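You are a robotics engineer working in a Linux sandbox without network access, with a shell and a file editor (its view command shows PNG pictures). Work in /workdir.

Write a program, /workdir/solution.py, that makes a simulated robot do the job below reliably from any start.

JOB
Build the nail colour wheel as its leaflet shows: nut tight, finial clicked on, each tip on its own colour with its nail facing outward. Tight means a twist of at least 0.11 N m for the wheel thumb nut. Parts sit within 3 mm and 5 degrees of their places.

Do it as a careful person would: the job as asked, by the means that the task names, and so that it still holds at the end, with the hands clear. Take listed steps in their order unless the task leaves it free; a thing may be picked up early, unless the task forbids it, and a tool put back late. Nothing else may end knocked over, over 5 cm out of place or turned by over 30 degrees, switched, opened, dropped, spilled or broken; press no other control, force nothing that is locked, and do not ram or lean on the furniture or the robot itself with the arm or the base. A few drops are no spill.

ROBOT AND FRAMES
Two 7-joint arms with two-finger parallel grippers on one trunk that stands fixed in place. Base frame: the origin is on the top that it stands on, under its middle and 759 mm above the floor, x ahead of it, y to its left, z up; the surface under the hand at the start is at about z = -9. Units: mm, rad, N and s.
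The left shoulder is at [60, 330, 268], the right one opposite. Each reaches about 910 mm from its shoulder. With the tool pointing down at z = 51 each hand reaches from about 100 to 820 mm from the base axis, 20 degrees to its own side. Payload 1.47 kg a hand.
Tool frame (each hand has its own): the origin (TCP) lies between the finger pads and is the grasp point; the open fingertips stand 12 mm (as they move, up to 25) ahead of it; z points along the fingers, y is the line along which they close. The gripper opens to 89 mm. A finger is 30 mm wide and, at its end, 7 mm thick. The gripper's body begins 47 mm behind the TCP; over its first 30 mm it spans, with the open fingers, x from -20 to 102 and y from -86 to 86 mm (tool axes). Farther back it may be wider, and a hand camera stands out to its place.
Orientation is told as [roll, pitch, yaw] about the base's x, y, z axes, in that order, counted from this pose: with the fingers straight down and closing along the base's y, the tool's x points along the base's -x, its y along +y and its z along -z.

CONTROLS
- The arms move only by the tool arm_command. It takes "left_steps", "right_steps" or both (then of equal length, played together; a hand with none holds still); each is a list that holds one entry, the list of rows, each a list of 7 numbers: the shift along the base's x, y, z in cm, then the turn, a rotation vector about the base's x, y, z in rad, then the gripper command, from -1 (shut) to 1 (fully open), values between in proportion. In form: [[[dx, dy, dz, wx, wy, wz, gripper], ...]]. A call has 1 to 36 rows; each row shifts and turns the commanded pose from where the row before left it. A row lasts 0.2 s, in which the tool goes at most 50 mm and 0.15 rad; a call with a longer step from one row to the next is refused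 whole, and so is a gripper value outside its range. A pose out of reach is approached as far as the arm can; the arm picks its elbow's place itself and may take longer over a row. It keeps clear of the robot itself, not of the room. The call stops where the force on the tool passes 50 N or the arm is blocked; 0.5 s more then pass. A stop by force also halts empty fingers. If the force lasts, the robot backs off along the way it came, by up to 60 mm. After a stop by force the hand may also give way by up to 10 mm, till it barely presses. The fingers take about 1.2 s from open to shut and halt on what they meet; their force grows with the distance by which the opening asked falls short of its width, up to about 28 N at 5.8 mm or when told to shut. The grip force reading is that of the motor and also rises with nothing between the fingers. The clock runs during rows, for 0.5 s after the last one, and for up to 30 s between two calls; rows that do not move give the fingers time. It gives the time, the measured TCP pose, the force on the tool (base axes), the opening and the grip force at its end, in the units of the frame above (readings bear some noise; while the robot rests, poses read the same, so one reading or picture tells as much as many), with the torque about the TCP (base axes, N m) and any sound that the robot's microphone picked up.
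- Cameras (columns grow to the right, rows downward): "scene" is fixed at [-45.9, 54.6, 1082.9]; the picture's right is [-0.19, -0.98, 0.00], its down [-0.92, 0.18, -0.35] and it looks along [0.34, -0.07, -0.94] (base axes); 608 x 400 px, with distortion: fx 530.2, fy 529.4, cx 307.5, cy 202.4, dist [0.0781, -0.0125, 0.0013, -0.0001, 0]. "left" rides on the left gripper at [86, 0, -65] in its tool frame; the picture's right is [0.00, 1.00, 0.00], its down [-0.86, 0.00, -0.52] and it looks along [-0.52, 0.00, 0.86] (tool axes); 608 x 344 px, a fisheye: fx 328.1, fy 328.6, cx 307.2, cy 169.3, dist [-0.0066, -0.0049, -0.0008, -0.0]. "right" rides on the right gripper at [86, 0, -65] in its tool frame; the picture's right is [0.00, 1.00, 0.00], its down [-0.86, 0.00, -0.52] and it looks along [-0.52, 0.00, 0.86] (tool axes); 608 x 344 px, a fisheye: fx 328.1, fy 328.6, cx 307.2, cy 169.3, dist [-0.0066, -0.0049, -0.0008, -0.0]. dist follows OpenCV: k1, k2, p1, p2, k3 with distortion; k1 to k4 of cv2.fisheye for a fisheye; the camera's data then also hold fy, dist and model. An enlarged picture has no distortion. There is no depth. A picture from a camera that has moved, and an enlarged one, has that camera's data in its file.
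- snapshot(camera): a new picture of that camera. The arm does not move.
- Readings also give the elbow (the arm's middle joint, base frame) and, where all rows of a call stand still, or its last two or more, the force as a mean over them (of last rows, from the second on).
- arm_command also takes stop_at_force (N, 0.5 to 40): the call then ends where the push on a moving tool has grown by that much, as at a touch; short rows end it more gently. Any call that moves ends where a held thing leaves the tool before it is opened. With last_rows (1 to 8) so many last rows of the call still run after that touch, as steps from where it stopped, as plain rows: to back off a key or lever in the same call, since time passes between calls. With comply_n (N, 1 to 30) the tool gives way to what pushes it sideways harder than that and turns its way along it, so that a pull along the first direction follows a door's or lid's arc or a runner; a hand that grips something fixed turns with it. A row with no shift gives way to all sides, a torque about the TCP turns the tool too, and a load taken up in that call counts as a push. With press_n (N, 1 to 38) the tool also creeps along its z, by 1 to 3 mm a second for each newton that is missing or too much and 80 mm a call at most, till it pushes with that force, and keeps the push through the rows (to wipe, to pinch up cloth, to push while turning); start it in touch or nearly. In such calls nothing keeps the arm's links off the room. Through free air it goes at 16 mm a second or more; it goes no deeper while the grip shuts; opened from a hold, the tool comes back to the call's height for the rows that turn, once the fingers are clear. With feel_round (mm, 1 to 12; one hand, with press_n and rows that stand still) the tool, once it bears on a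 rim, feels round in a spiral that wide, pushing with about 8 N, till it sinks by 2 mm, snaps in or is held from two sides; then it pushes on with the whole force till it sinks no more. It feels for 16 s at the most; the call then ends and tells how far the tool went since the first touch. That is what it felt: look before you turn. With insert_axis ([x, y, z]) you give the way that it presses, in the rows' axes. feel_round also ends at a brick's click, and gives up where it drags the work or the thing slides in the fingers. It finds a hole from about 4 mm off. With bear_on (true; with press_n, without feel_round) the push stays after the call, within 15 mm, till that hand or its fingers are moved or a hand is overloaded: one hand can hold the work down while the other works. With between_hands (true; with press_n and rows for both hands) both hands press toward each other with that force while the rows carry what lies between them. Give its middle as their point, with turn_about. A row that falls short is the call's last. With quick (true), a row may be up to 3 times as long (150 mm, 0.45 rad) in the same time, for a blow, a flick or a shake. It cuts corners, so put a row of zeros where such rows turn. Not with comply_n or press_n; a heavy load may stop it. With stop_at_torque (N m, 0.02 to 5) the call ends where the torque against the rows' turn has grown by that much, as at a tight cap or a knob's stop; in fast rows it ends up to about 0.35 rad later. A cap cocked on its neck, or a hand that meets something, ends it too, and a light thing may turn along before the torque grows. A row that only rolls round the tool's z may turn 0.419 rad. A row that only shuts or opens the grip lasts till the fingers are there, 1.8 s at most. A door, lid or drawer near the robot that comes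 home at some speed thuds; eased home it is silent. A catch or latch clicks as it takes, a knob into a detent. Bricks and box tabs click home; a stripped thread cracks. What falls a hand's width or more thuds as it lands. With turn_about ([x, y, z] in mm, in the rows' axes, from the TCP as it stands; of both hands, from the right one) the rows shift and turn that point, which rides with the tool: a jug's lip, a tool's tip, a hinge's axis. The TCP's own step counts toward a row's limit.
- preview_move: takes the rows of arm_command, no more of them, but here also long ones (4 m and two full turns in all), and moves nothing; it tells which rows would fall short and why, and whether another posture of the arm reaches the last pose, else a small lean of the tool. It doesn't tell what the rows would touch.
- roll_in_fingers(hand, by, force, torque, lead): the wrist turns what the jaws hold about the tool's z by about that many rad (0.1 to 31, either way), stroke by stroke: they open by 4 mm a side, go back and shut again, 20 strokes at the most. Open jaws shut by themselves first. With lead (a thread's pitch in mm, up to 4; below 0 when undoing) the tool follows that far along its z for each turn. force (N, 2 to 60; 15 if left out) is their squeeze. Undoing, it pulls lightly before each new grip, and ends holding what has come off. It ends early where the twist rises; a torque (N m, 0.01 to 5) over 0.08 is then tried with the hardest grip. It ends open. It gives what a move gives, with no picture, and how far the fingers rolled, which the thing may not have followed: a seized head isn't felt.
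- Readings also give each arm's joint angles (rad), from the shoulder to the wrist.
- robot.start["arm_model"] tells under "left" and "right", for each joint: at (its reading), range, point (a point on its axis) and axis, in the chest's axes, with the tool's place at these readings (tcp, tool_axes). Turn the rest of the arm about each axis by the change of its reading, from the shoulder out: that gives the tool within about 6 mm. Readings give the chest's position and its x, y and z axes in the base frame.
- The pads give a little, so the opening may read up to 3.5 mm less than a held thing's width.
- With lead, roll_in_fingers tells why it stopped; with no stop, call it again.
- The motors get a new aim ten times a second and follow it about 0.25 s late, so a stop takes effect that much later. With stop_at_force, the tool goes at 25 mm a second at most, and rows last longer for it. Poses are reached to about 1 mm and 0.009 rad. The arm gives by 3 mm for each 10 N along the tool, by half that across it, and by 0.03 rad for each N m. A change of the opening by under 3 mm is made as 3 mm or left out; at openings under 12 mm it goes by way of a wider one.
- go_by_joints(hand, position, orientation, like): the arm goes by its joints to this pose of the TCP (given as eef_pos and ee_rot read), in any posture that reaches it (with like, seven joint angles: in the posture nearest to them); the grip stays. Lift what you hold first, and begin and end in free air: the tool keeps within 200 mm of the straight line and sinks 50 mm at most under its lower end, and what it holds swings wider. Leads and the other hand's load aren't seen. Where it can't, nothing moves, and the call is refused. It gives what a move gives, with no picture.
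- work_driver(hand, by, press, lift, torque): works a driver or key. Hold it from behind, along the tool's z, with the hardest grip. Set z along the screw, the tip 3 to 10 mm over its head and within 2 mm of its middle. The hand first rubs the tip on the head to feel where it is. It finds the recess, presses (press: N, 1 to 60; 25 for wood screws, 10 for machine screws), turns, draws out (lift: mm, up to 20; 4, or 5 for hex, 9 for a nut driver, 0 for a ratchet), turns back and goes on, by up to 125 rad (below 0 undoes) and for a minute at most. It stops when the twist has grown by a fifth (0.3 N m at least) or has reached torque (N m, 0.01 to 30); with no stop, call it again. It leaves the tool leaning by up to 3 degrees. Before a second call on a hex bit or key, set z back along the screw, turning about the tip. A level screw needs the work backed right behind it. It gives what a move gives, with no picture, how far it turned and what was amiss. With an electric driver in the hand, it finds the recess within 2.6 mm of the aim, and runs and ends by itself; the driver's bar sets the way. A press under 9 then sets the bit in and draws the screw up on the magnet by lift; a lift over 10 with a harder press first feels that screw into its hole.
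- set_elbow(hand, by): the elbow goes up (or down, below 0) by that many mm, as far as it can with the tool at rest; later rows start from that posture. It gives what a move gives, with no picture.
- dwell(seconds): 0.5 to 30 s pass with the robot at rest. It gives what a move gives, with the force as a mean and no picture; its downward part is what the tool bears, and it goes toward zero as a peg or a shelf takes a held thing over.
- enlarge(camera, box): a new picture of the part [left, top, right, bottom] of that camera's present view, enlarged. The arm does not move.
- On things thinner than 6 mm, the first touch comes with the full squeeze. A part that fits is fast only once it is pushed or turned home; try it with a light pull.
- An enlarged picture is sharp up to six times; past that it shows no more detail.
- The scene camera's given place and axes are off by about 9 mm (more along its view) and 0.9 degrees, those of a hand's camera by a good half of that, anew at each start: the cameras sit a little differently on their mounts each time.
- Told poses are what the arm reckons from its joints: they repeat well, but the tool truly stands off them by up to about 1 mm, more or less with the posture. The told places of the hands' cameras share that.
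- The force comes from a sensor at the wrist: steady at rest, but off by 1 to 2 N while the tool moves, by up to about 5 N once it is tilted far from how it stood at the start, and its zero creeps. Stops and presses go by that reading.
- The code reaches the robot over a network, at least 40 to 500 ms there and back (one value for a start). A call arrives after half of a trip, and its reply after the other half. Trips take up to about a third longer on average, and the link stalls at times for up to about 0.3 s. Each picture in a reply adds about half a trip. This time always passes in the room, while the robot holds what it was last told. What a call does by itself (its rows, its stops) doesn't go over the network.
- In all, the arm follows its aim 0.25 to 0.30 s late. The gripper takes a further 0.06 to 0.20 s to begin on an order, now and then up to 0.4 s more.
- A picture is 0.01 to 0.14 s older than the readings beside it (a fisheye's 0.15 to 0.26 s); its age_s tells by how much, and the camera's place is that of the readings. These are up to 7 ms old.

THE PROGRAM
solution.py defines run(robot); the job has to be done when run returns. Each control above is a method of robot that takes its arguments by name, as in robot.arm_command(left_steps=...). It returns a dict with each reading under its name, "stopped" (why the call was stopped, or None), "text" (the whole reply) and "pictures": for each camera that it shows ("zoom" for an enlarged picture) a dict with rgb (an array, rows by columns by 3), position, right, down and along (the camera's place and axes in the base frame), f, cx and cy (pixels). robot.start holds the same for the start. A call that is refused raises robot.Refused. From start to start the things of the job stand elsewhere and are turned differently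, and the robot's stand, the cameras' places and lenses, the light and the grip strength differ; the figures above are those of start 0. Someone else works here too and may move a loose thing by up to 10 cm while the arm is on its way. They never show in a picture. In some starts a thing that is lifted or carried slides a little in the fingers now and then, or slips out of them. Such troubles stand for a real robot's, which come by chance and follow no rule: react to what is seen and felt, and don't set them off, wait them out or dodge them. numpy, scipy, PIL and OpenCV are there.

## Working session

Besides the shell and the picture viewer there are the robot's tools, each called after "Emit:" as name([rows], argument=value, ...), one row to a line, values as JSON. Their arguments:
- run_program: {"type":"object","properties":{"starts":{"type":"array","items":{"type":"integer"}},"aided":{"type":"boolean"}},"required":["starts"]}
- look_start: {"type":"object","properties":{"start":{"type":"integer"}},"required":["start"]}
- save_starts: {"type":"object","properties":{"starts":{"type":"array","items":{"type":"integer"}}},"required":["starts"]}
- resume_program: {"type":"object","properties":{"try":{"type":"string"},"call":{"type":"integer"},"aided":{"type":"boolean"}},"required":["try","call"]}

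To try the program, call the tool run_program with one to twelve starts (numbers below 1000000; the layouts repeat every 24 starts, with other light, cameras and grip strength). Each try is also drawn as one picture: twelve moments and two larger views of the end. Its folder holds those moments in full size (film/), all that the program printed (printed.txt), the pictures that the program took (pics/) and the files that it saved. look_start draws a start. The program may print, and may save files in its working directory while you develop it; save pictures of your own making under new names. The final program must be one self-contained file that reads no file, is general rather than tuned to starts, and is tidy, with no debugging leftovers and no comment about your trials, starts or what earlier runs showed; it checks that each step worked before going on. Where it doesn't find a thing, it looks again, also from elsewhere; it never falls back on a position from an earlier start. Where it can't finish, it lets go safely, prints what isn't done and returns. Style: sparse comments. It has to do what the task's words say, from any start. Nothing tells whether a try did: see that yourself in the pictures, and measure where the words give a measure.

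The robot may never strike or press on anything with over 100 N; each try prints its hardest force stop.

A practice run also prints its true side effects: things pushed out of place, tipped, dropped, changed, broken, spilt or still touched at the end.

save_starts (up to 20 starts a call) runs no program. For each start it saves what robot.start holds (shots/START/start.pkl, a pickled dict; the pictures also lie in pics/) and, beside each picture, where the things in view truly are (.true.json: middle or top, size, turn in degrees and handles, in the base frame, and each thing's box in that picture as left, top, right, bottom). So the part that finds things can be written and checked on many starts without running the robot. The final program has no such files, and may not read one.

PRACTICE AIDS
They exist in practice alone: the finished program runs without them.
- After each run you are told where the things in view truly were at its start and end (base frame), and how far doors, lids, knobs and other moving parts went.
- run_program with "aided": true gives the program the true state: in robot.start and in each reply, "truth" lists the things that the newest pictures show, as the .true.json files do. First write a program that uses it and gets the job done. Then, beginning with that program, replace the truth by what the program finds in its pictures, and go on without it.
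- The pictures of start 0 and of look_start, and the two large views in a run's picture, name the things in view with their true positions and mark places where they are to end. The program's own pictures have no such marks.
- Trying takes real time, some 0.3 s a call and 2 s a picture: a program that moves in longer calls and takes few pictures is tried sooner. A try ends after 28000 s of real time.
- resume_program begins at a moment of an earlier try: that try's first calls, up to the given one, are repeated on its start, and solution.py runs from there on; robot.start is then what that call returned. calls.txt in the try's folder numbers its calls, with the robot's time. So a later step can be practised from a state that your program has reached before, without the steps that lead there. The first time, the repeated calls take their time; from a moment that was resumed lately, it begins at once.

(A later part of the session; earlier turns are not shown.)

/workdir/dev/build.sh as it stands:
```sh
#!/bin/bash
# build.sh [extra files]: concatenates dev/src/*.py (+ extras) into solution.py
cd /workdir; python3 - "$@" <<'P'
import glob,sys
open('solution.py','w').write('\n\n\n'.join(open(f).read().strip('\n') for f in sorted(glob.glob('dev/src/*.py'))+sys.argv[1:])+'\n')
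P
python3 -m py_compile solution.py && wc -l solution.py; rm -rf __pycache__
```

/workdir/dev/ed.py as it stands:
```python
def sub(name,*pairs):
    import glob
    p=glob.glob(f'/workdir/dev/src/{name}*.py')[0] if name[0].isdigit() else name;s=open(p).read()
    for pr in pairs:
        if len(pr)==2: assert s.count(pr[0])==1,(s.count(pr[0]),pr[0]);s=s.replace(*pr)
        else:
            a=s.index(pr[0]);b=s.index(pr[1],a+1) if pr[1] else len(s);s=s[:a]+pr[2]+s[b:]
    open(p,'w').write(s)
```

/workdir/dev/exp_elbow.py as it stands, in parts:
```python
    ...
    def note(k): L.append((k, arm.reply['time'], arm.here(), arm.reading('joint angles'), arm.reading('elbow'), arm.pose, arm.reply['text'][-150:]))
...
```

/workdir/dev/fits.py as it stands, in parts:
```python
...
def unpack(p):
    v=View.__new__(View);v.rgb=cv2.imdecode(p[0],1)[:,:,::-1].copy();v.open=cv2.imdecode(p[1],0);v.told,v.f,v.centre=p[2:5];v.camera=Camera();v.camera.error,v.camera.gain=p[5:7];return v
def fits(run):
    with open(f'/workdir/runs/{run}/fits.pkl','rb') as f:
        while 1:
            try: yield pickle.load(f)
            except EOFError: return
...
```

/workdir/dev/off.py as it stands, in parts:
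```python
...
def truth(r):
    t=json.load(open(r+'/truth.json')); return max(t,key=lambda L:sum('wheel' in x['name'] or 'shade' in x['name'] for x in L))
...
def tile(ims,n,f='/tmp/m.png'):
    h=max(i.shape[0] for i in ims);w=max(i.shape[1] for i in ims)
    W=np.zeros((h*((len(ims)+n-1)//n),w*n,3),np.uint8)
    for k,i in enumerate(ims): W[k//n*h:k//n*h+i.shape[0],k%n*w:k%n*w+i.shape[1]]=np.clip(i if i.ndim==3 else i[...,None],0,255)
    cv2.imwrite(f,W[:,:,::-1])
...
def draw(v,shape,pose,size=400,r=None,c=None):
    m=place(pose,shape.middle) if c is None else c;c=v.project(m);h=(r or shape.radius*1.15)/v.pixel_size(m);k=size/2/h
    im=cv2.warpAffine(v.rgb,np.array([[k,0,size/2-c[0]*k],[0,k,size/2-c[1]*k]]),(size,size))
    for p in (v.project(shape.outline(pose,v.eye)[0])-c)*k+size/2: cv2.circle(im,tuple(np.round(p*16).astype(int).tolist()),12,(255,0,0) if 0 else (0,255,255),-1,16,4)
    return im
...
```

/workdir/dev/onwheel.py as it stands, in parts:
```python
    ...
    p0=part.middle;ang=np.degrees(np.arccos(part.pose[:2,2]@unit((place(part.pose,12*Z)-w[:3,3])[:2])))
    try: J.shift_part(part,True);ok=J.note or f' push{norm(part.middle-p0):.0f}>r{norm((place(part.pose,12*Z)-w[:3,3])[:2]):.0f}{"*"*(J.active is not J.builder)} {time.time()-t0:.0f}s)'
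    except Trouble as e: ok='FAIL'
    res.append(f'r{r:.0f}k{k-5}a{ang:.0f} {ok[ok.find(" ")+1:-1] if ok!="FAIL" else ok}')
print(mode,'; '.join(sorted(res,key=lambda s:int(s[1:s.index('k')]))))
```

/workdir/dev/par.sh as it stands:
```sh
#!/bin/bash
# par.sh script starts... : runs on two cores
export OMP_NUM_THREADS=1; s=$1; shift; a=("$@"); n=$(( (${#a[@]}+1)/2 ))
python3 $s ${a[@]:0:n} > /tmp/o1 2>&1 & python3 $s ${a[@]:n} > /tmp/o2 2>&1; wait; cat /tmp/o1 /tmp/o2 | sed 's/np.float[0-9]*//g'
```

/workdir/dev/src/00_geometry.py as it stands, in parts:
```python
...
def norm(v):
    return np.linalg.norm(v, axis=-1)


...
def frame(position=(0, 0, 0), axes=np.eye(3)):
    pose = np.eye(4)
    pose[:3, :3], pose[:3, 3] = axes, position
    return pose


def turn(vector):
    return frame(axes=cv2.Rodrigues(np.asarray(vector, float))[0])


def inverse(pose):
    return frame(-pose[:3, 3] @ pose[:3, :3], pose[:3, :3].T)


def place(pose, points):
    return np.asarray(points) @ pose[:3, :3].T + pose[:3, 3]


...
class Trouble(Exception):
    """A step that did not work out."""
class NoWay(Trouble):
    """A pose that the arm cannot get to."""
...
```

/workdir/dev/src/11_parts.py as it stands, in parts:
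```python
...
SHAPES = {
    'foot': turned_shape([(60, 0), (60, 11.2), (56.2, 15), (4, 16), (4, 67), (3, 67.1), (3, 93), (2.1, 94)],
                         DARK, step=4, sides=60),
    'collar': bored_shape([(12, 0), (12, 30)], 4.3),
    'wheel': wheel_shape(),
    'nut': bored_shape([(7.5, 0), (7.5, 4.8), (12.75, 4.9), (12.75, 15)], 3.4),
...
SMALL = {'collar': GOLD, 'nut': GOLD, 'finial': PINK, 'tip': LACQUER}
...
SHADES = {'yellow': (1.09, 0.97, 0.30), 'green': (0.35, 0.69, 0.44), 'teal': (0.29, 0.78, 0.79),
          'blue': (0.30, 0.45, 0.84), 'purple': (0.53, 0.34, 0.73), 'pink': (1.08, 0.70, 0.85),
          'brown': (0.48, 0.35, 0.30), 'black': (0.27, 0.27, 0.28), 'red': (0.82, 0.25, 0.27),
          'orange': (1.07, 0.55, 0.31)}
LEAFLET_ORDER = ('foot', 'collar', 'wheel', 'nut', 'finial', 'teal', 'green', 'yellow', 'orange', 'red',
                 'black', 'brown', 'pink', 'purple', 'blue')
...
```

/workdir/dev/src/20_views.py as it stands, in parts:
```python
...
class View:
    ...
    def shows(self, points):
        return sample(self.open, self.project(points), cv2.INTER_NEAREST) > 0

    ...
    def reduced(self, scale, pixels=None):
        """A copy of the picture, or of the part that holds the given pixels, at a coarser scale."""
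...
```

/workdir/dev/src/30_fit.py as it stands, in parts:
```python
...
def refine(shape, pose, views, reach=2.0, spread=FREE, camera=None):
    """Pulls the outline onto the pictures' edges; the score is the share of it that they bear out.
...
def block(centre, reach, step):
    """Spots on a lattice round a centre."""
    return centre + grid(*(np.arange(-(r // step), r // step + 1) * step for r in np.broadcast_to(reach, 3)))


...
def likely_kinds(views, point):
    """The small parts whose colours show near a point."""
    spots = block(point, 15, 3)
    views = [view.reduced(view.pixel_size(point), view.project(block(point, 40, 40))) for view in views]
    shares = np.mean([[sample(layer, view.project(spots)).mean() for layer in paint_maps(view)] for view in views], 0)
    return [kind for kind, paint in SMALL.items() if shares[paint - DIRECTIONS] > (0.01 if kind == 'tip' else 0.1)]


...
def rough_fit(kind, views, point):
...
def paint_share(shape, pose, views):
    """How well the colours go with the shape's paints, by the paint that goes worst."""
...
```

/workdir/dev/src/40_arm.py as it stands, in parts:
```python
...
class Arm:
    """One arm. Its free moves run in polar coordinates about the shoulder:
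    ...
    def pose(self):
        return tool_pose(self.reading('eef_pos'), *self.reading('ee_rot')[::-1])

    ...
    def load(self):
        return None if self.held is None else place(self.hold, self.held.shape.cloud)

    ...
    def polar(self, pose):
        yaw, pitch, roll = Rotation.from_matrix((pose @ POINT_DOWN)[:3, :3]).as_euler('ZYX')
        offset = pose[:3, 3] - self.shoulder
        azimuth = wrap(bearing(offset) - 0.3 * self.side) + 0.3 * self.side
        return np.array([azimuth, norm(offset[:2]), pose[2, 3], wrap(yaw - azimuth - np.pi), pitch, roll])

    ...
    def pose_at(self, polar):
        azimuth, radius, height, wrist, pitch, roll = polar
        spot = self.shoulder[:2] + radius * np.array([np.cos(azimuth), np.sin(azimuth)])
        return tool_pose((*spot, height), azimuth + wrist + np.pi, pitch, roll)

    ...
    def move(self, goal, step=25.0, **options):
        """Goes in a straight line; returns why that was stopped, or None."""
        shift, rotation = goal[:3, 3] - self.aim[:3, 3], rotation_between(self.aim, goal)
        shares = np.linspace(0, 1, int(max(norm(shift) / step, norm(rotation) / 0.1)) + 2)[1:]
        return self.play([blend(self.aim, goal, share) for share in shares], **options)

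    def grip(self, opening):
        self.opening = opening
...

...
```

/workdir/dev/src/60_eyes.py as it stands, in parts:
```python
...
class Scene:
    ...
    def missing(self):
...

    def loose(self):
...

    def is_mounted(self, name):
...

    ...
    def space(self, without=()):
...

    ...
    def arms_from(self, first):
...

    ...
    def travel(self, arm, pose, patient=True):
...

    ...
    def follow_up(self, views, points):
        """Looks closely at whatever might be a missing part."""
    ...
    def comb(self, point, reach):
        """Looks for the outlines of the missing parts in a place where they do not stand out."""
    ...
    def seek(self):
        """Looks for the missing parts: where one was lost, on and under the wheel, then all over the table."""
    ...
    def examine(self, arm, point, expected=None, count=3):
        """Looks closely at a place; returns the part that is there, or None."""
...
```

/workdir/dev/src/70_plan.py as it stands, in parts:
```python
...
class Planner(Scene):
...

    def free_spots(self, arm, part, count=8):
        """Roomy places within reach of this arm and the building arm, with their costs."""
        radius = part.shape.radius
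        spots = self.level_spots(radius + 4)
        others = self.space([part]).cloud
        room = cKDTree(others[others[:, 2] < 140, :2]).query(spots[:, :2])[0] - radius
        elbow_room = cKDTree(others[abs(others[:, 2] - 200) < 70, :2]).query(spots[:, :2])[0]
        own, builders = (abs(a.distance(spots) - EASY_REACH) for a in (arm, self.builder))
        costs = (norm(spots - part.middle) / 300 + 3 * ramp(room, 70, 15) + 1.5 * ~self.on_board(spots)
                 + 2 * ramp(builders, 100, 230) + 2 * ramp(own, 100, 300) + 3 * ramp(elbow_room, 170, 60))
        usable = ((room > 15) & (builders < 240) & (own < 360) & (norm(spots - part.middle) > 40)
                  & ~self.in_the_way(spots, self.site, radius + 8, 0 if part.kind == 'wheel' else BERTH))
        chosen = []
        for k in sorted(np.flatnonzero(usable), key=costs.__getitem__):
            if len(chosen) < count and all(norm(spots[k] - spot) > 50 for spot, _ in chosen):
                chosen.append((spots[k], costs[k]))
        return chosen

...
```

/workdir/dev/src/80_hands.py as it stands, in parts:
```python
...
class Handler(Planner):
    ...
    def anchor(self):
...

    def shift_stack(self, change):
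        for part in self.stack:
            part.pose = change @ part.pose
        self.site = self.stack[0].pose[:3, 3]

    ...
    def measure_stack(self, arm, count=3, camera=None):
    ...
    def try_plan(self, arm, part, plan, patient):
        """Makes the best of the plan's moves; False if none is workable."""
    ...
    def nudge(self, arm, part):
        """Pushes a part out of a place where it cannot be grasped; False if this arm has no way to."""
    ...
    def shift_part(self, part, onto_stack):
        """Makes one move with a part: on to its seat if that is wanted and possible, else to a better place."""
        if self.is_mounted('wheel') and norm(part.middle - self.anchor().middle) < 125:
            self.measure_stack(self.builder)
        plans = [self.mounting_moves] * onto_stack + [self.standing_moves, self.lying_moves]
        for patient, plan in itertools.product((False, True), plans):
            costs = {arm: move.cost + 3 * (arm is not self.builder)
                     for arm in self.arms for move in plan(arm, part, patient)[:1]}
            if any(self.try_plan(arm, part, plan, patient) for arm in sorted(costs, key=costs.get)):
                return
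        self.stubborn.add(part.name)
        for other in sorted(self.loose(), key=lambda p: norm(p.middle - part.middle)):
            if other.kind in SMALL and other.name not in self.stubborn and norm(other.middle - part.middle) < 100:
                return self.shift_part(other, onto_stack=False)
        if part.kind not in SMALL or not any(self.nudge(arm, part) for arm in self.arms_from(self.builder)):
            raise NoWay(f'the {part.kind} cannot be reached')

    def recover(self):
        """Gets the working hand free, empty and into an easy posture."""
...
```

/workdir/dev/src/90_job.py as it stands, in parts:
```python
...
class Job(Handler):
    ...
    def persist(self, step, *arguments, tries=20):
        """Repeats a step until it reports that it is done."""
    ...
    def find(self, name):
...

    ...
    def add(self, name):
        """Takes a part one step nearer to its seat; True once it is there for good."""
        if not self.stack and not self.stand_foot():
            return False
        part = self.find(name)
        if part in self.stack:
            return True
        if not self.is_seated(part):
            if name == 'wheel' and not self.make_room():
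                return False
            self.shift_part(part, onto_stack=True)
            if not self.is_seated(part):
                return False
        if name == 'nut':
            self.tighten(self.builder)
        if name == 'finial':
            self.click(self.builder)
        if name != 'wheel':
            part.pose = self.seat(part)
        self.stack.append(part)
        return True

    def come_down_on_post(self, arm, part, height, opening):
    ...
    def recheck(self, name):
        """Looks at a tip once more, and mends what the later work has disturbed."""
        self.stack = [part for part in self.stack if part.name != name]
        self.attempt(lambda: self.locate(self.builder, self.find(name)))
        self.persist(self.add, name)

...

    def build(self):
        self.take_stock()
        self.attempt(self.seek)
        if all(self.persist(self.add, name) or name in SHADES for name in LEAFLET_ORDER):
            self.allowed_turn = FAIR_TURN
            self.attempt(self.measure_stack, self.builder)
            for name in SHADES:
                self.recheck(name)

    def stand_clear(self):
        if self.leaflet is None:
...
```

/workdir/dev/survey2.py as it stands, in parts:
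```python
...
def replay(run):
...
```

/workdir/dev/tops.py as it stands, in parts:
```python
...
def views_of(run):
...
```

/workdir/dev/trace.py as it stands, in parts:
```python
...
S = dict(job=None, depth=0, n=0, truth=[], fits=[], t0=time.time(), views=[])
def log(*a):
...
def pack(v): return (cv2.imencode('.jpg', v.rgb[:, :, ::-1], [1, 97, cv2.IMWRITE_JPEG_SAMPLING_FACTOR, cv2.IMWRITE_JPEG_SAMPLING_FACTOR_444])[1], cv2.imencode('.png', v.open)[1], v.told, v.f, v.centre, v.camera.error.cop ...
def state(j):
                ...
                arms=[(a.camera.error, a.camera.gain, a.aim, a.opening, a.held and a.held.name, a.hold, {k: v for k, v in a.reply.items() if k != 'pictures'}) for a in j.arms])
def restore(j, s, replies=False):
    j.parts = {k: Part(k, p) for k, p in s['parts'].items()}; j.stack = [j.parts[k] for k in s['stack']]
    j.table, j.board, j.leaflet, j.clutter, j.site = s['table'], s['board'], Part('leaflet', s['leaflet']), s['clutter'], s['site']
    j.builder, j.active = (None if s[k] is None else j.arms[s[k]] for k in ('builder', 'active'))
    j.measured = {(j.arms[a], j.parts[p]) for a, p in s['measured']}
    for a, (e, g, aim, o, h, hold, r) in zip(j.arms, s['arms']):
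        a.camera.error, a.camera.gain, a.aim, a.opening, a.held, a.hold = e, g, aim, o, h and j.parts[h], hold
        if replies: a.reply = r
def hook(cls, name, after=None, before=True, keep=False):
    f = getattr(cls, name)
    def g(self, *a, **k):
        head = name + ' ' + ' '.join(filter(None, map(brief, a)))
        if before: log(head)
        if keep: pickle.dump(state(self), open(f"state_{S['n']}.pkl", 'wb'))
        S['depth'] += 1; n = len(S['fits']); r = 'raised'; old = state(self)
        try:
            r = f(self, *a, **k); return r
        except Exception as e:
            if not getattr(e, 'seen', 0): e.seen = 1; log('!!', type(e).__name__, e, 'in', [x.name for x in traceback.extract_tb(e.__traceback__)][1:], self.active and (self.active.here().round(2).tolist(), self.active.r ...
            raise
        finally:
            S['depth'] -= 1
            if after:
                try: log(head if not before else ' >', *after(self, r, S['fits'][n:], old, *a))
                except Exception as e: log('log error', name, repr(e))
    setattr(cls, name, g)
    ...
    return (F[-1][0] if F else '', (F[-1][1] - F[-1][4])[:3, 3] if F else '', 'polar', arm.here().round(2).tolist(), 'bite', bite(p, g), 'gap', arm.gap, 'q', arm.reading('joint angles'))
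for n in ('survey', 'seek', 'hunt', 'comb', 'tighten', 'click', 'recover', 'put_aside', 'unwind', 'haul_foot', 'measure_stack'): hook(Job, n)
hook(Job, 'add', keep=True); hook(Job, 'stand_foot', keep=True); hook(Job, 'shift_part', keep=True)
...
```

```bash
cd /workdir && PYTHONPATH=dev python3 - <<'E'
from ed import sub
sub('80',("""        for other in sorted(self.loose(), key=lambda p: norm(p.middle - part.middle)):
            if other.kind in SMALL and other.name not in self.stubborn and norm(other.middle - part.middle) < 100:
                return self.shift_part(other, onto_stack=False)
""","""        for other in self.neighbours(part):
            self.unstack(other.name)
            return self.shift_part(other, onto_stack=False)
"""),
("""    def shift_stack(self""","""    def unstack(self, name):
        self.stack = [part for part in self.stack if part.name != name]

    def shift_stack(self"""))
sub('70',("""    def free_spots(self""","""    def neighbours(self, part):
        \"\"\"The small parts that could be taken from round this one, the nearest first.\"\"\"
        distances = {other: norm(other.middle - part.middle) for other in self.parts.values()
                     if other.kind in SMALL and other.name not in self.stubborn}
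        return [other for other in sorted(distances, key=distances.get)
                if distances[other] < (100 if other not in self.stack else 62 if other.kind == 'tip' else 0)]

    def free_spots(self"""))
sub('90',("        self.stack = [part for part in self.stack if part.name != name]\n","        self.unstack(name)\n"),
("        self.stack.append(part)\n","        self.stack.append(part)\n        self.stubborn.discard(name)\n"),
("    def build(self):","""    def assemble(self):
        \"\"\"Adds what is not on yet; False if a part that the later ones need cannot be put on.\"\"\"
        return all(self.persist(self.add, name) or name in SHADES for name in LEAFLET_ORDER)

    def build(self):"""),
("        if all(self.persist(self.add, name) or name in SHADES for name in LEAFLET_ORDER):","        if self.assemble():"),
("                self.recheck(name)\n","                self.recheck(name)\n            self.assemble()\n"))
sub('/workdir/dev/onwheel.py',("    try: J.shift_part","    res.append","""    ok=' '
    try:
        for _ in range(10):
            J.note='';n0=len(J.stack);p0=part.middle;J.shift_part(part,True)
            if len(J.stack)<n0: ok+='-'
            elif not J.note: ok+='p'
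            elif norm(p0-part.middle)>1: ok+=J.note[J.note.find(' ')+1:];break
    except Trouble as e: ok+='FAIL)'
"""))
E
export OMP_NUM_THREADS=1; (K=6 RMAX=55 N=20 timeout 560 python3 dev/onwheel.py on & K=9 RMAX=70 N=20 timeout 560 python3 dev/onwheel.py on; wait)
```

```text
on r31k6a126 l12 b4.7 c4E; r32k6a29 l61 b4.3 c2; r33k6a42 l62 b2.9 c2; r33k6a20 l61 b4.3 c2; r33k6a116 ---l23 b4.9 c5E; r37k6a82 --pl1 b6.0 c3E; r38k6a31 l39 b3.6 c3; r40k6a107 ----l1 b6.0 c3E; r43k6a44 l1 b6.9 c3E; r43k6a148 -l59 b6.8 c2; r43k6a8 l18 b4.2 c3; r44k6a106 -l1 b6.9 c3E; r44k6a107 ----l1 b6.9 c3E; r46k6a122 --FAIL; r46k6a140 --FAIL; r48k6a111 --l55 b2.4 c3; r48k6a154 -p-pl32 b4.8 c2; r48k6a115 l29 b6.5 c3; r52k6a9 l12 b3.9 c3E; r54k6a118 l30 b4.3 c4
on r30k9a89 ---FAIL; r33k9a58 --l1 b6.0 c3E; r33k9a115 --l23 b4.9 c5E; r36k9a126 --l23 b4.9 c3E; r36k9a107 ---l34 b5.7 c3E; r38k9a78 --FAIL; r39k9a103 --l1 b6.0 c3E; r40k9a116 ---l1 b6.0 c3E; r40k9a12 --FAIL; r40k9a110 --FAIL; r41k9a106 --l1 b6.0 c3E; r41k9a65 --pl1 b6.0 c4E; r42k9a17 -FAIL; r42k9a105 --FAIL; r43k9a144 -l8 b5.1 c2; r44k9a88 --FAIL; r46k9a121 --FAIL; r48k9a27 l1 b6.0 c4E; r50k9a128 --pl1 b6.9 c3E; r66k9a9 l23 b5.9 c5E
```

```bash
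cd /workdir && PYTHONPATH=dev python3 - <<'E'
from ed import sub
sub('80',("    def shift_part(self","    def recover(self",'''    def try_moving(self, part, onto_stack=False):
        """Makes one move with a part: on to its seat if that is wanted and possible, else to a better place."""
        plans = [self.mounting_moves] * onto_stack + [self.standing_moves, self.lying_moves]
        for patient, plan in itertools.product((False, True), plans):
            costs = {arm: move.cost + 3 * (arm is not self.builder)
                     for arm in self.arms for move in plan(arm, part, patient)[:1]}
            if any(self.try_plan(arm, part, plan, patient) for arm in sorted(costs, key=costs.get)):
                return True
        return False

    def shift_part(self, part, onto_stack):
        """Moves a part or, if it is hemmed in, gives it more room."""
        if self.is_mounted('wheel') and norm(part.middle - self.anchor().middle) < 125:
            self.measure_stack(self.builder)
        if self.try_moving(part, onto_stack):
            return
        self.stubborn.add(part.name)
        if any(self.try_moving(other) for other in self.neighbours(part)):
            return
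        if part.kind not in SMALL or not any(self.nudge(arm, part) for arm in self.arms_from(self.builder)):
            raise NoWay(f'the {part.kind} cannot be reached')

'''),
("""        hold = inverse(arm.pose) @ part.pose
""","""        self.unstack(part.name)
        hold = inverse(arm.pose) @ part.pose
"""))
sub('70',("        distances = {other:","    def free_spots",'''        distances = {other: norm((other.middle - part.middle) * (1, 1, 3)) for other in self.parts.values()
                     if other.kind in (['tip'] if other in self.stack else SMALL) and other is not part}
        return [other for other in sorted(distances, key=distances.get) if distances[other] < 100]

'''))
sub('90',("        self.stubborn.discard(name)\n",""))
E
export OMP_NUM_THREADS=1; (K=6 RMAX=55 N=20 timeout 560 python3 dev/onwheel.py on & K=9 RMAX=70 N=20 timeout 560 python3 dev/onwheel.py on; wait)
```

```text
on r31k6a126 l12 b4.7 c4E; r32k6a29 l61 b4.3 c2; r33k6a42 l62 b2.9 c2; r33k6a20 l61 b4.3 c2; r33k6a116 ---l23 b4.9 c5E; r37k6a82 ----p-l1 b6.0 c2E; r38k6a31 l39 b3.6 c3; r40k6a107 ----l1 b6.0 c3E; r43k6a44 l1 b6.9 c3E; r43k6a148 -l59 b6.8 c2; r43k6a8 l18 b4.2 c3; r44k6a106 -l1 b6.9 c3E; r44k6a107 ----l1 b6.9 c3E; r46k6a122 -----pl1 b6.0 c2E; r46k6a140 ----p-l1 b6.0 c3E; r48k6a111 --l55 b2.4 c3; r48k6a154 ---p-pl1 b7.0 c2; r48k6a115 l29 b6.5 c3; r52k6a9 l12 b3.9 c3E; r54k6a118 l30 b4.3 c4
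```

```bash
cd /workdir && timeout 570 dev/par.sh dev/mock.py 24 29 30 31 38 40 41 44 101 34 47 25
```

```text
24 15/15 n19 30s/949 mc4 tip91(r740 l16 b4.5 c30)>90/l15
29 15/15 n23 63s/1313 mc3 fin79(r310 l11 b9.0 c30E)>79/l11
30 15/15 n20 42s/1029 mc4 tip90*(r645 l0 b7.0 c30)>90/l0
31 15/15 n19 41s/940 mc4 fin77(r412 l13 b8.2 c8E)>79/l11
38 15/15 n19 49s/956 mc5 fin77(r427 l13 b8.2 c11E)>79/l11
40 15/15 n18 34s/929 mc3 fin79(r433 l11 b9.0 c2E)>79/l11
41 15/15 n18 29s/915 mc3 fin112*(r538 l22 b5.9 c7E)>79/l11
44 15/15 n19 40s/929 mc4 fin79(r488 l4 b7.3 c21)>79/l4 tip91(r653 l14 b6.9 c15)>90/l15
101 15/15 n22 103s/1392 mc3
34 14/14 n19 47s/1022 mc3 fin77(r375 l26 b4.8 c4E)>79/l11
47 15/15 n17 29s/926 mc4 fin180*(r489 l60 b4.7 c6)>79/l41/drop3
25 15/15 n20 39s/975 mc2 tip92(r604 l2 b7.0 c16)>90/l0 tip90(r704 l15 b2.3 c10)>90/l0
```

```bash
cd /workdir && cat > dev/t_drop.py <<'E'
_mount=Job.mount;DROPPED=set()
def drop_mount(j,arm,goal):
    part=arm.held
    if part.name in DROPPED or part.name not in ('yellow','red','brown','pink','purple','blue'): return _mount(j,arm,goal)
    DROPPED.add(part.name);rng=np.random.default_rng(int(arm.reply['time']*10));w=j.parts['wheel']
    for _ in range(20):
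        a=rng.uniform(0,6.3);r=rng.uniform(30,100);p=w.pose[:3,3]+r*np.array([np.cos(a),np.sin(a),0])+rng.uniform(60,130)*Z
        try: j.travel(arm,arm.pose_at([*arm.polar(frame(p))[:3],rng.uniform(-2,2),rng.uniform(-.2,.2),0]),False)
        except NoWay: continue
        arm.grip(40);arm.grip(0);T=arm.robot.snapshot(camera='scene').get('truth',[])
        log('DROP',part.name,'r',r,'z',p[2]-w.pose[2,3],[(np.round(t['centre']).tolist(),norm((t['centre']-w.middle)[:2]).round().item(),round(t['centre'][2]-w.pose[2,3]-5),t['tilt']) for t in T if 'tip' in t['name'] and t['tilt']>5 and norm(t['centre']-w.middle)<170])
        raise Trouble('dropped')
    return _mount(j,arm,goal)
Job.mount=drop_mount
_close=Job.close_ups
def close_ups(j,arm,point,radius,count):
    V=_close(j,arm,point,radius,count)
    if radius>60 and DROPPED:
        with open('drops.pkl','ab') as o: pickle.dump((S['n'],point,radius,state(j),[pack(v) for v in V],S['truth']),o)
    return V
Job.close_ups=close_ups
def print(*a): log('PRINT',*a)
E
PYTHONPATH=dev python3 - <<'E'
from ed import sub
sub('/workdir/dev/trace.py',("'haul_foot', 'measure_stack')","'haul_foot', 'measure_stack', 'nudge', 'hunt_round')"))
E
dev/build.sh dev/trace.py dev/t_drop.py; df -h /workdir | tail -1; du -sh runs
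```

```text
2341 solution.py
/dev/vda        252G  5.7G   76G   8% /
4.2G	runs
```

```bash
cd /workdir && sed -n 20,80p dev/off.py; cat dev/fits.py dev/tops.py; ls runs/024_start101 | head -20; ls runs/024_start78 | tr '\n' ' '
```

```text
        P=calibrate_on_scene(V,C);pickle.dump((P,[(k.error,k.gain) for k in C]),open(c,'wb'))
    return V,C,P,truth(r)
def tile(ims,n,f='/tmp/m.png'):
    h=max(i.shape[0] for i in ims);w=max(i.shape[1] for i in ims)
    W=np.zeros((h*((len(ims)+n-1)//n),w*n,3),np.uint8)
    for k,i in enumerate(ims): W[k//n*h:k//n*h+i.shape[0],k%n*w:k%n*w+i.shape[1]]=np.clip(i if i.ndim==3 else i[...,None],0,255)
    cv2.imwrite(f,W[:,:,::-1])
def load_log(s,pat='01[789]'):
    r=rundir(s,pat);C=[Camera(),Camera()];L=[]
    for k,t,W in pickle.load(open(r+'/log.pkl','rb')):
        V=[]
        for rgb,op,told,f,c,h in W:
            v=View.__new__(View);v.rgb=cv2.imdecode(rgb,1);v.open=cv2.imdecode(op,0);v.told=told;v.f=f;v.centre=c;v.camera=C[h];v.slopes=None;V.append(v)
        L.append((k,t,V))
    c=f'/tmp/cal2_{s}.pkl'
    if os.path.exists(c):
        P,E=pickle.load(open(c,'rb'))
        for k,e in zip(C,E): k.error,k.gain=e
    else:
        P=calibrate_on_scene(L[0][2],C);pickle.dump((P,[(k.error,k.gain) for k in C]),open(c,'wb'))
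    return L,C,P,truth(r)
def draw(v,shape,pose,size=400,r=None,c=None):
    m=place(pose,shape.middle) if c is None else c;c=v.project(m);h=(r or shape.radius*1.15)/v.pixel_size(m);k=size/2/h
    im=cv2.warpAffine(v.rgb,np.array([[k,0,size/2-c[0]*k],[0,k,size/2-c[1]*k]]),(size,size))
    for p in (v.project(shape.outline(pose,v.eye)[0])-c)*k+size/2: cv2.circle(im,tuple(np.round(p*16).astype(int).tolist()),12,(255,0,0) if 0 else (0,255,255),-1,16,4)
    return im
def true_poses(k,t):
    """candidate poses from a truth entry"""
    S=SHAPES[k];y=np.radians(t['yaw']);tl=np.radians(t['tilt']);c=frame(t['centre']);m=frame(-S.middle)
    if t['tilt']<4: return [c@turn(Z*(y+{'tip':-np.pi/2,'wheel':-np.pi/10}.get(k,0)))@m]
    return [c@turn(Z*h)@turn(Y*tl)@turn(Z*s)@m for h in around(12) for s in around(4 if k=='tip' else 1)]
def scene(C):
    class R: start=pickle.load(open('/workdir/shots/0/start.pkl','rb'))
    sc=Scene(R)
    for a,c in zip(sc.arms,C):a.camera=c
    return sc
"""fits.py RUN CALL...: draws the saved fits -> /tmp/m.png"""
exec(open('/workdir/dev/off.py').read())
def unpack(p):
    v=View.__new__(View);v.rgb=cv2.imdecode(p[0],1)[:,:,::-1].copy();v.open=cv2.imdecode(p[1],0);v.told,v.f,v.centre=p[2:5];v.camera=Camera();v.camera.error,v.camera.gain=p[5:7];return v
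def fits(run):
    with open(f'/workdir/runs/{run}/fits.pkl','rb') as f:
        while 1:
            try: yield pickle.load(f)
            except EOFError: return
if __name__=='__main__':
    ims=[];S=int(os.environ.get('S',300))
    for n,tag,kind,score,pose,start,P,T in fits(sys.argv[1]):
        if str(n) in sys.argv[2:]:
            V=[unpack(p) for p in P];print(n,tag,kind,round(score,2),[round(float(refine(SHAPES[kind],pose,[v],.5,(1e-3,)*3+(1e-4,)*3).score),2) for v in V]);ims+=[draw(v,SHAPES[kind],pose,S,SHAPES[kind].radius*1.6) for v in V]
    tile(ims,int(os.environ.get('C',3)))
"""tops.py RUN...: top views in the board's frame -> /tmp/top_RUN.png"""
exec(open('/workdir/dev/off.py').read())
def views_of(run):
    C=[Camera(),Camera()];fs=sorted(glob.glob(f'/workdir/runs/{run}/pics/*zoom.png'),key=lambda f:int(os.path.basename(f).split('_')[0]))
    N=14 if run[:3] in('015','016') else 22;V=[View(pic(f),C[i//N]) for i,f in enumerate(fs[:2*N])]
    for v in V:
        for b in finger_boxes(89): v.cover(place(v.told@inverse(HAND_CAMERA),box_corners(b)))
    return V,C
def canon(W): return W['board'] if place(inverse(W['board']),W['leaflet'][:3,3])[1]>0 else W['board']@turn(Z*np.pi)
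if __name__=='__main__':
  for run in sys.argv[1:]:
    V,C=views_of(run);s=int(run.split('start')[1]);W=pickle.load(open(f'/workdir/dev/worlds/{s}.pkl','rb'));B=canon(W)
    top=top_view([v.without(ROBOT_PIECES) for v in V],W['table']+4,4.)
    g=grid(np.arange(900,-700,-7),np.arange(-1100,1100,7),[0])[:,[1,0,2]].reshape(229,-1,3);im=sample(top.rgb,top.project(place(B,g)))
    def px(p): q=place(inverse(B),p);return (int((q[0]+1100)/7),int((900-q[1])/7))
    for y,c in((330,(255,0,0)),(-330,(0,0,255)),(0,(0,160,0))): cv2.circle(im,px(np.array([60*(y!=0),y,0])),8,c,1)
    cv2.putText(im,str(s),(3,14),0,.5,(255,255,0));cv2.imwrite(f'/tmp/top_{s}.png',im[:,:,::-1])
calls.txt
film
film.png
fits.pkl
out.txt
pics
printed.txt
solution.py
state_1003.pkl
state_1056.pkl
state_1095.pkl
state_1132.pkl
state_1169.pkl
state_1200.pkl
state_1467.pkl
state_1705.pkl
state_1722.pkl
state_1725.pkl
state_1880.pkl
state_2041.pkl
calls.txt film film.png fits.pkl out.txt pics printed.txt solution.py state_1022.pkl state_1061.pkl state_1099.pkl state_1137.pkl state_1174.pkl state_1211.pkl state_1263.pkl state_1300.pkl state_1340.pkl state_1399.pkl state_1409.pkl state_1419.pkl state_1428.pkl state_1438.pkl state_1447.pkl state_1456.pkl state_1466.pkl state_1475.pkl state_1486.pkl state_209.pkl state_218.pkl state_281.pkl state_317.pkl state_357.pkl state_394.pkl state_473.pkl state_508.pkl state_546.pkl state_603.pkl state_642.pkl state_686.pkl state_728.pkl state_744.pkl state_793.pkl state_837.pkl state_873.pkl state_910.pkl state_947.pkl state_985.pkl state_end.pkl 
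```

```bash
cd /workdir && cat > dev/replay.py <<'E'
"""offline helpers: job_at(run, call) -> Job with the saved state"""
exec(open('/workdir/dev/fits.py').read().split("if __name__")[0])
exec(open('/workdir/dev/tops.py').read().split("if __name__")[0].split('\n',2)[2])
_t=open('/workdir/dev/trace.py').read();exec(_t[_t.index('def restore'):_t.index('def hook')])
class RB: start=pickle.load(open('/workdir/shots/0/start.pkl','rb'));Refused=KeyError
def job_of(s): j=Job(RB);restore(j,s,True);return j
def job_at(run,n): return job_of(pickle.load(open(f'/workdir/runs/{run}/state_{n}.pkl','rb')))
E
cat > /tmp/a.py <<'E'
exec(open('/workdir/dev/replay.py').read())
run='024_start78';j=job_at(run,209)
if place(inverse(j.board),j.leaflet.middle)[1]<0: j.board=j.board@turn(Z*np.pi)
V,C=views_of(run)
for c,a in zip(C,j.arms): c.error,c.gain=a.camera.error,a.camera.gain
real=dict(j.parts)
for k in('nut','teal','wheel','black'): del j.parts[k]
def ex(arm,p,kind=None):
    q=min(real.values(),key=lambda q:norm(q.middle-p));print('ex',p.round(),q.name,norm(q.middle-p).round())
    if norm(q.middle-p)<12: j.parts[q.name]=q;return q
j.examine=ex;j.sweep=lambda:V
j.close_ups=lambda arm,p,r,n:sorted([v for v in V if v.shows(p)],key=lambda v:norm(v.eye-p))[:n]
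t=time.time();j.lost_at=real['nut'].middle;j.seek();print(j.missing(),time.time()-t)
j=job_at(run,1399);real=dict(j.parts);j.examine=ex
F=[f for f in fits(run) if f[1]=='stack' and len(f[6])==3][-1];W=[unpack(p) for p in F[6]];print(F[0])
j.close_ups=lambda *a:W;j.sweep=lambda:V
j.unstack('pink');del j.parts['pink'];t=time.time();j.seek();print(j.missing(),time.time()-t)
E
OMP_NUM_THREADS=1 timeout 560 python3 /tmp/a.py
```

```text
ex [768. 500.  17.] wheel 0.0
ex [554. 415.  31.] black 1.0
ex [604. 431.  31.] teal 1.0
ex [619. 485.  10.] nut 4.0
[] 4.404757738113403
1390
ex [639. 282.  59.] orange 26.0
ex [624. 278.  70.] orange 27.0
ex [741. 277.   8.] yellow 118.0
ex [714. 264.  20.] orange 93.0
ex [607. 196.  32.] red 78.0
ex [607. 190.  14.] red 95.0
ex [507. 390.  21.] purple 82.0
ex [232. 291.   6.] pink 309.0
ex [554. 415.  31.] blue 69.0
ex [419. 307.  31.] pink 124.0
ex [185. 308.  22.] pink 351.0
ex [453. 319.  31.] pink 94.0
ex [322. 143.  31.] brown 264.0
ex [604. 432.  31.] teal 77.0
ex [376. 178.  30.] brown 201.0
ex [207. 132.  24.] brown 371.0
ex [507. 390.  21.] purple 82.0
ex [826. 528.  17.] green 260.0
ex [714. 270.  31.] orange 85.0
ex [660. 233.  12.] orange 86.0
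ex [700. 260.  24.] orange 81.0
['pink'] 94.70319628715515
```

```bash
cd /workdir && PYTHONPATH=dev python3 - <<'E'
from ed import sub
sub('60',("        shapes = {rough_shape","    def seek(self","""        spots = block(point, (reach, reach, 0), 22)
        self.follow_up(views, spots[norm(spots - point) <= reach])

"""),
("""            for kind in likely_kinds(near, point) if near else ():
""","""            for kind in wanted.intersection(likely_kinds(near, point) if near else ()):
"""),
("""        found, levels = [], (self.ground, self.space().ground)
""","""        found, levels = [], (self.ground, self.space().ground)
        wanted = {'tip' if name in SHADES else name for name in self.missing()}
"""),("+ 17) * Z), 84))","+ 15) * Z), 84))"))
E
sed -i 's/^t=time.time();j.lost_at.*//' /tmp/a.py; OMP_NUM_THREADS=1 timeout 560 python3 /tmp/a.py | head; python3 -c "
import json;print([ (t['name']) for t in json.load(open('/workdir/runs/016_start39/truth.json'))[0]])"
```

```text
1390
ex [557. 374.  61.] blue 28.0
ex [540. 324.  58.] pink 29.0
ex [647. 295.  68.] orange 23.0
ex [601. 371.  64.] teal 24.0
ex [707. 287.  23.] yellow 82.0
ex [543. 182.  15.] black 104.0
ex [665. 250.  10.] orange 81.0
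ex [232. 291.   6.] pink 309.0
ex [554. 415.  31.] blue 69.0
['wheel foot', 'wheel collar', 'shade wheel', 'shade tip', 'shade tip', 'shade tip', 'shade tip', 'shade tip', 'shade tip', 'shade tip', 'shade tip', 'shade tip', 'shade tip', 'wheel thumb nut', 'wheel finial', 'colour wheel leaflet']
```

```bash
cd /workdir && cat > /tmp/a.py <<'E'
exec(open('/workdir/dev/replay.py').read())
run='024_start78'
j=job_at(run,1399);real=dict(j.parts)
F=[f for f in fits(run) if f[1]=='stack' and len(f[6])==3][-1];W=[unpack(p) for p in F[6]];print(F[0])
j.close_ups=lambda *a:W
j.unstack('pink');del j.parts['pink']
def fu(V,pts):
    tile([draw(copy.copy(v).__class__.reduced(v,1),SHAPES['tip'],real['pink'].pose,330,95,j.parts['wheel'].middle) for v in V]+[cv2.resize(v.rgb*(0.4+.6*v.open[...,None]),(330,330)) for v in V],3)
    p=pts[norm(pts-real['pink'].middle).argmin()];print(p,real['pink'].middle,likely_kinds(V,p),rough_fit('tip',V,p),refine(SHAPES['tip'],real['pink'].pose,V,1.5).score,paint_share(SHAPES['tip'],real['pink'].pose,V))
j.follow_up=fu;j.comb(place(j.parts['wheel'].pose,20*Z),84)
E
python3 /tmp/a.py
```

```text
1390
[528.83 314.78  73.49] [530.85 313.56  83.28] ['finial', 'tip'] Fit(score=np.float64(0.11978717618063989), pose=array([[  0.37,  -0.93,  -0.05, 525.36],
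       [  0.93,   0.37,   0.04, 320.4 ],
       [ -0.02,  -0.06,   1.  ,  39.23],
       [  0.  ,   0.  ,   0.  ,   1.  ]])) 0.0 0.0
```

View /tmp/m.png

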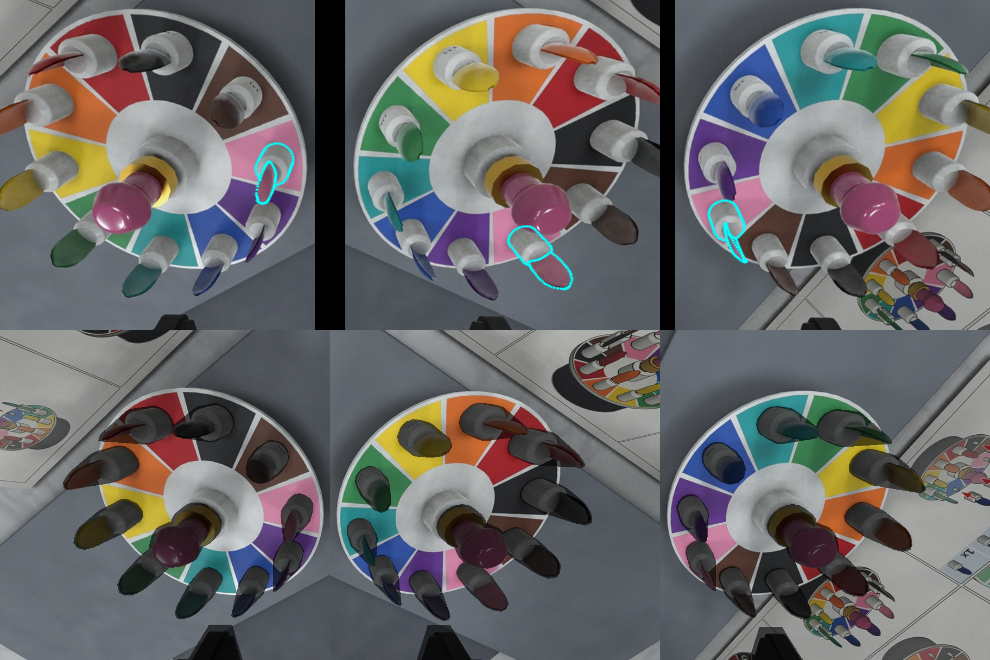

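```bash
cd /workdir && cat > /tmp/a.py <<'E'
exec(open('/workdir/dev/replay.py').read())
run='024_start78'
F=[f for f in fits(run) if f[1]=='stack' and len(f[6])==3][-1];W=[unpack(p) for p in F[6]]
for v in W: v.open[:540]=1
for name in ('pink','black','yellow','teal'):
    j=job_at(run,1399);real=dict(j.parts)
    j.close_ups=lambda *a:W
    j.unstack(name);del j.parts[name]
    def ex(arm,p,kind=None):
        q=min(real.values(),key=lambda q:norm(q.middle-p));print('ex',p.round(),q.name,norm(q.middle-p).round())
        if norm(q.middle-p)<12: j.parts[q.name]=q;return q
    j.examine=ex;t=time.time();j.comb(place(j.parts['wheel'].pose,20*Z),84);print(time.time()-t)
E
OMP_NUM_THREADS=1 python3 /tmp/a.py
cat >> dev/t_drop.py <<'E'
_every=Job.hunt_everywhere;SEEN=[]
_pic=Arm.picture
def picture(a,*x,**k):
    v=_pic(a,*x,**k);SEEN.extend(np.array(t['centre']) for t in S['truth'] if 'tip' in t['name']);del SEEN[:-400];return v
Arm.picture=picture
def every(j,views=None):
    if not DROPPED: return _every(j,views)
    done=[]
    for p in SEEN[::-1]:
        if j.missing() and all(norm(p-q)>12 for q in done+[x.middle for x in j.parts.values()]):
            done.append(p);log('MISS',p);j.examine(j.builder,p)
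    if j.missing(): _every(j,views)
Job.hunt_everywhere=every
E
dev/build.sh dev/trace.py dev/t_drop.py
```

```text
ex [531. 313.  83.] pink 0.0
8.00991177558899
ex [577. 254.  83.] black 0.0
7.956736326217651
ex [659. 316.  83.] yellow 0.0
7.531060457229614
ex [614. 376.  83.] teal 0.0
7.9777302742004395
2353 solution.py
```

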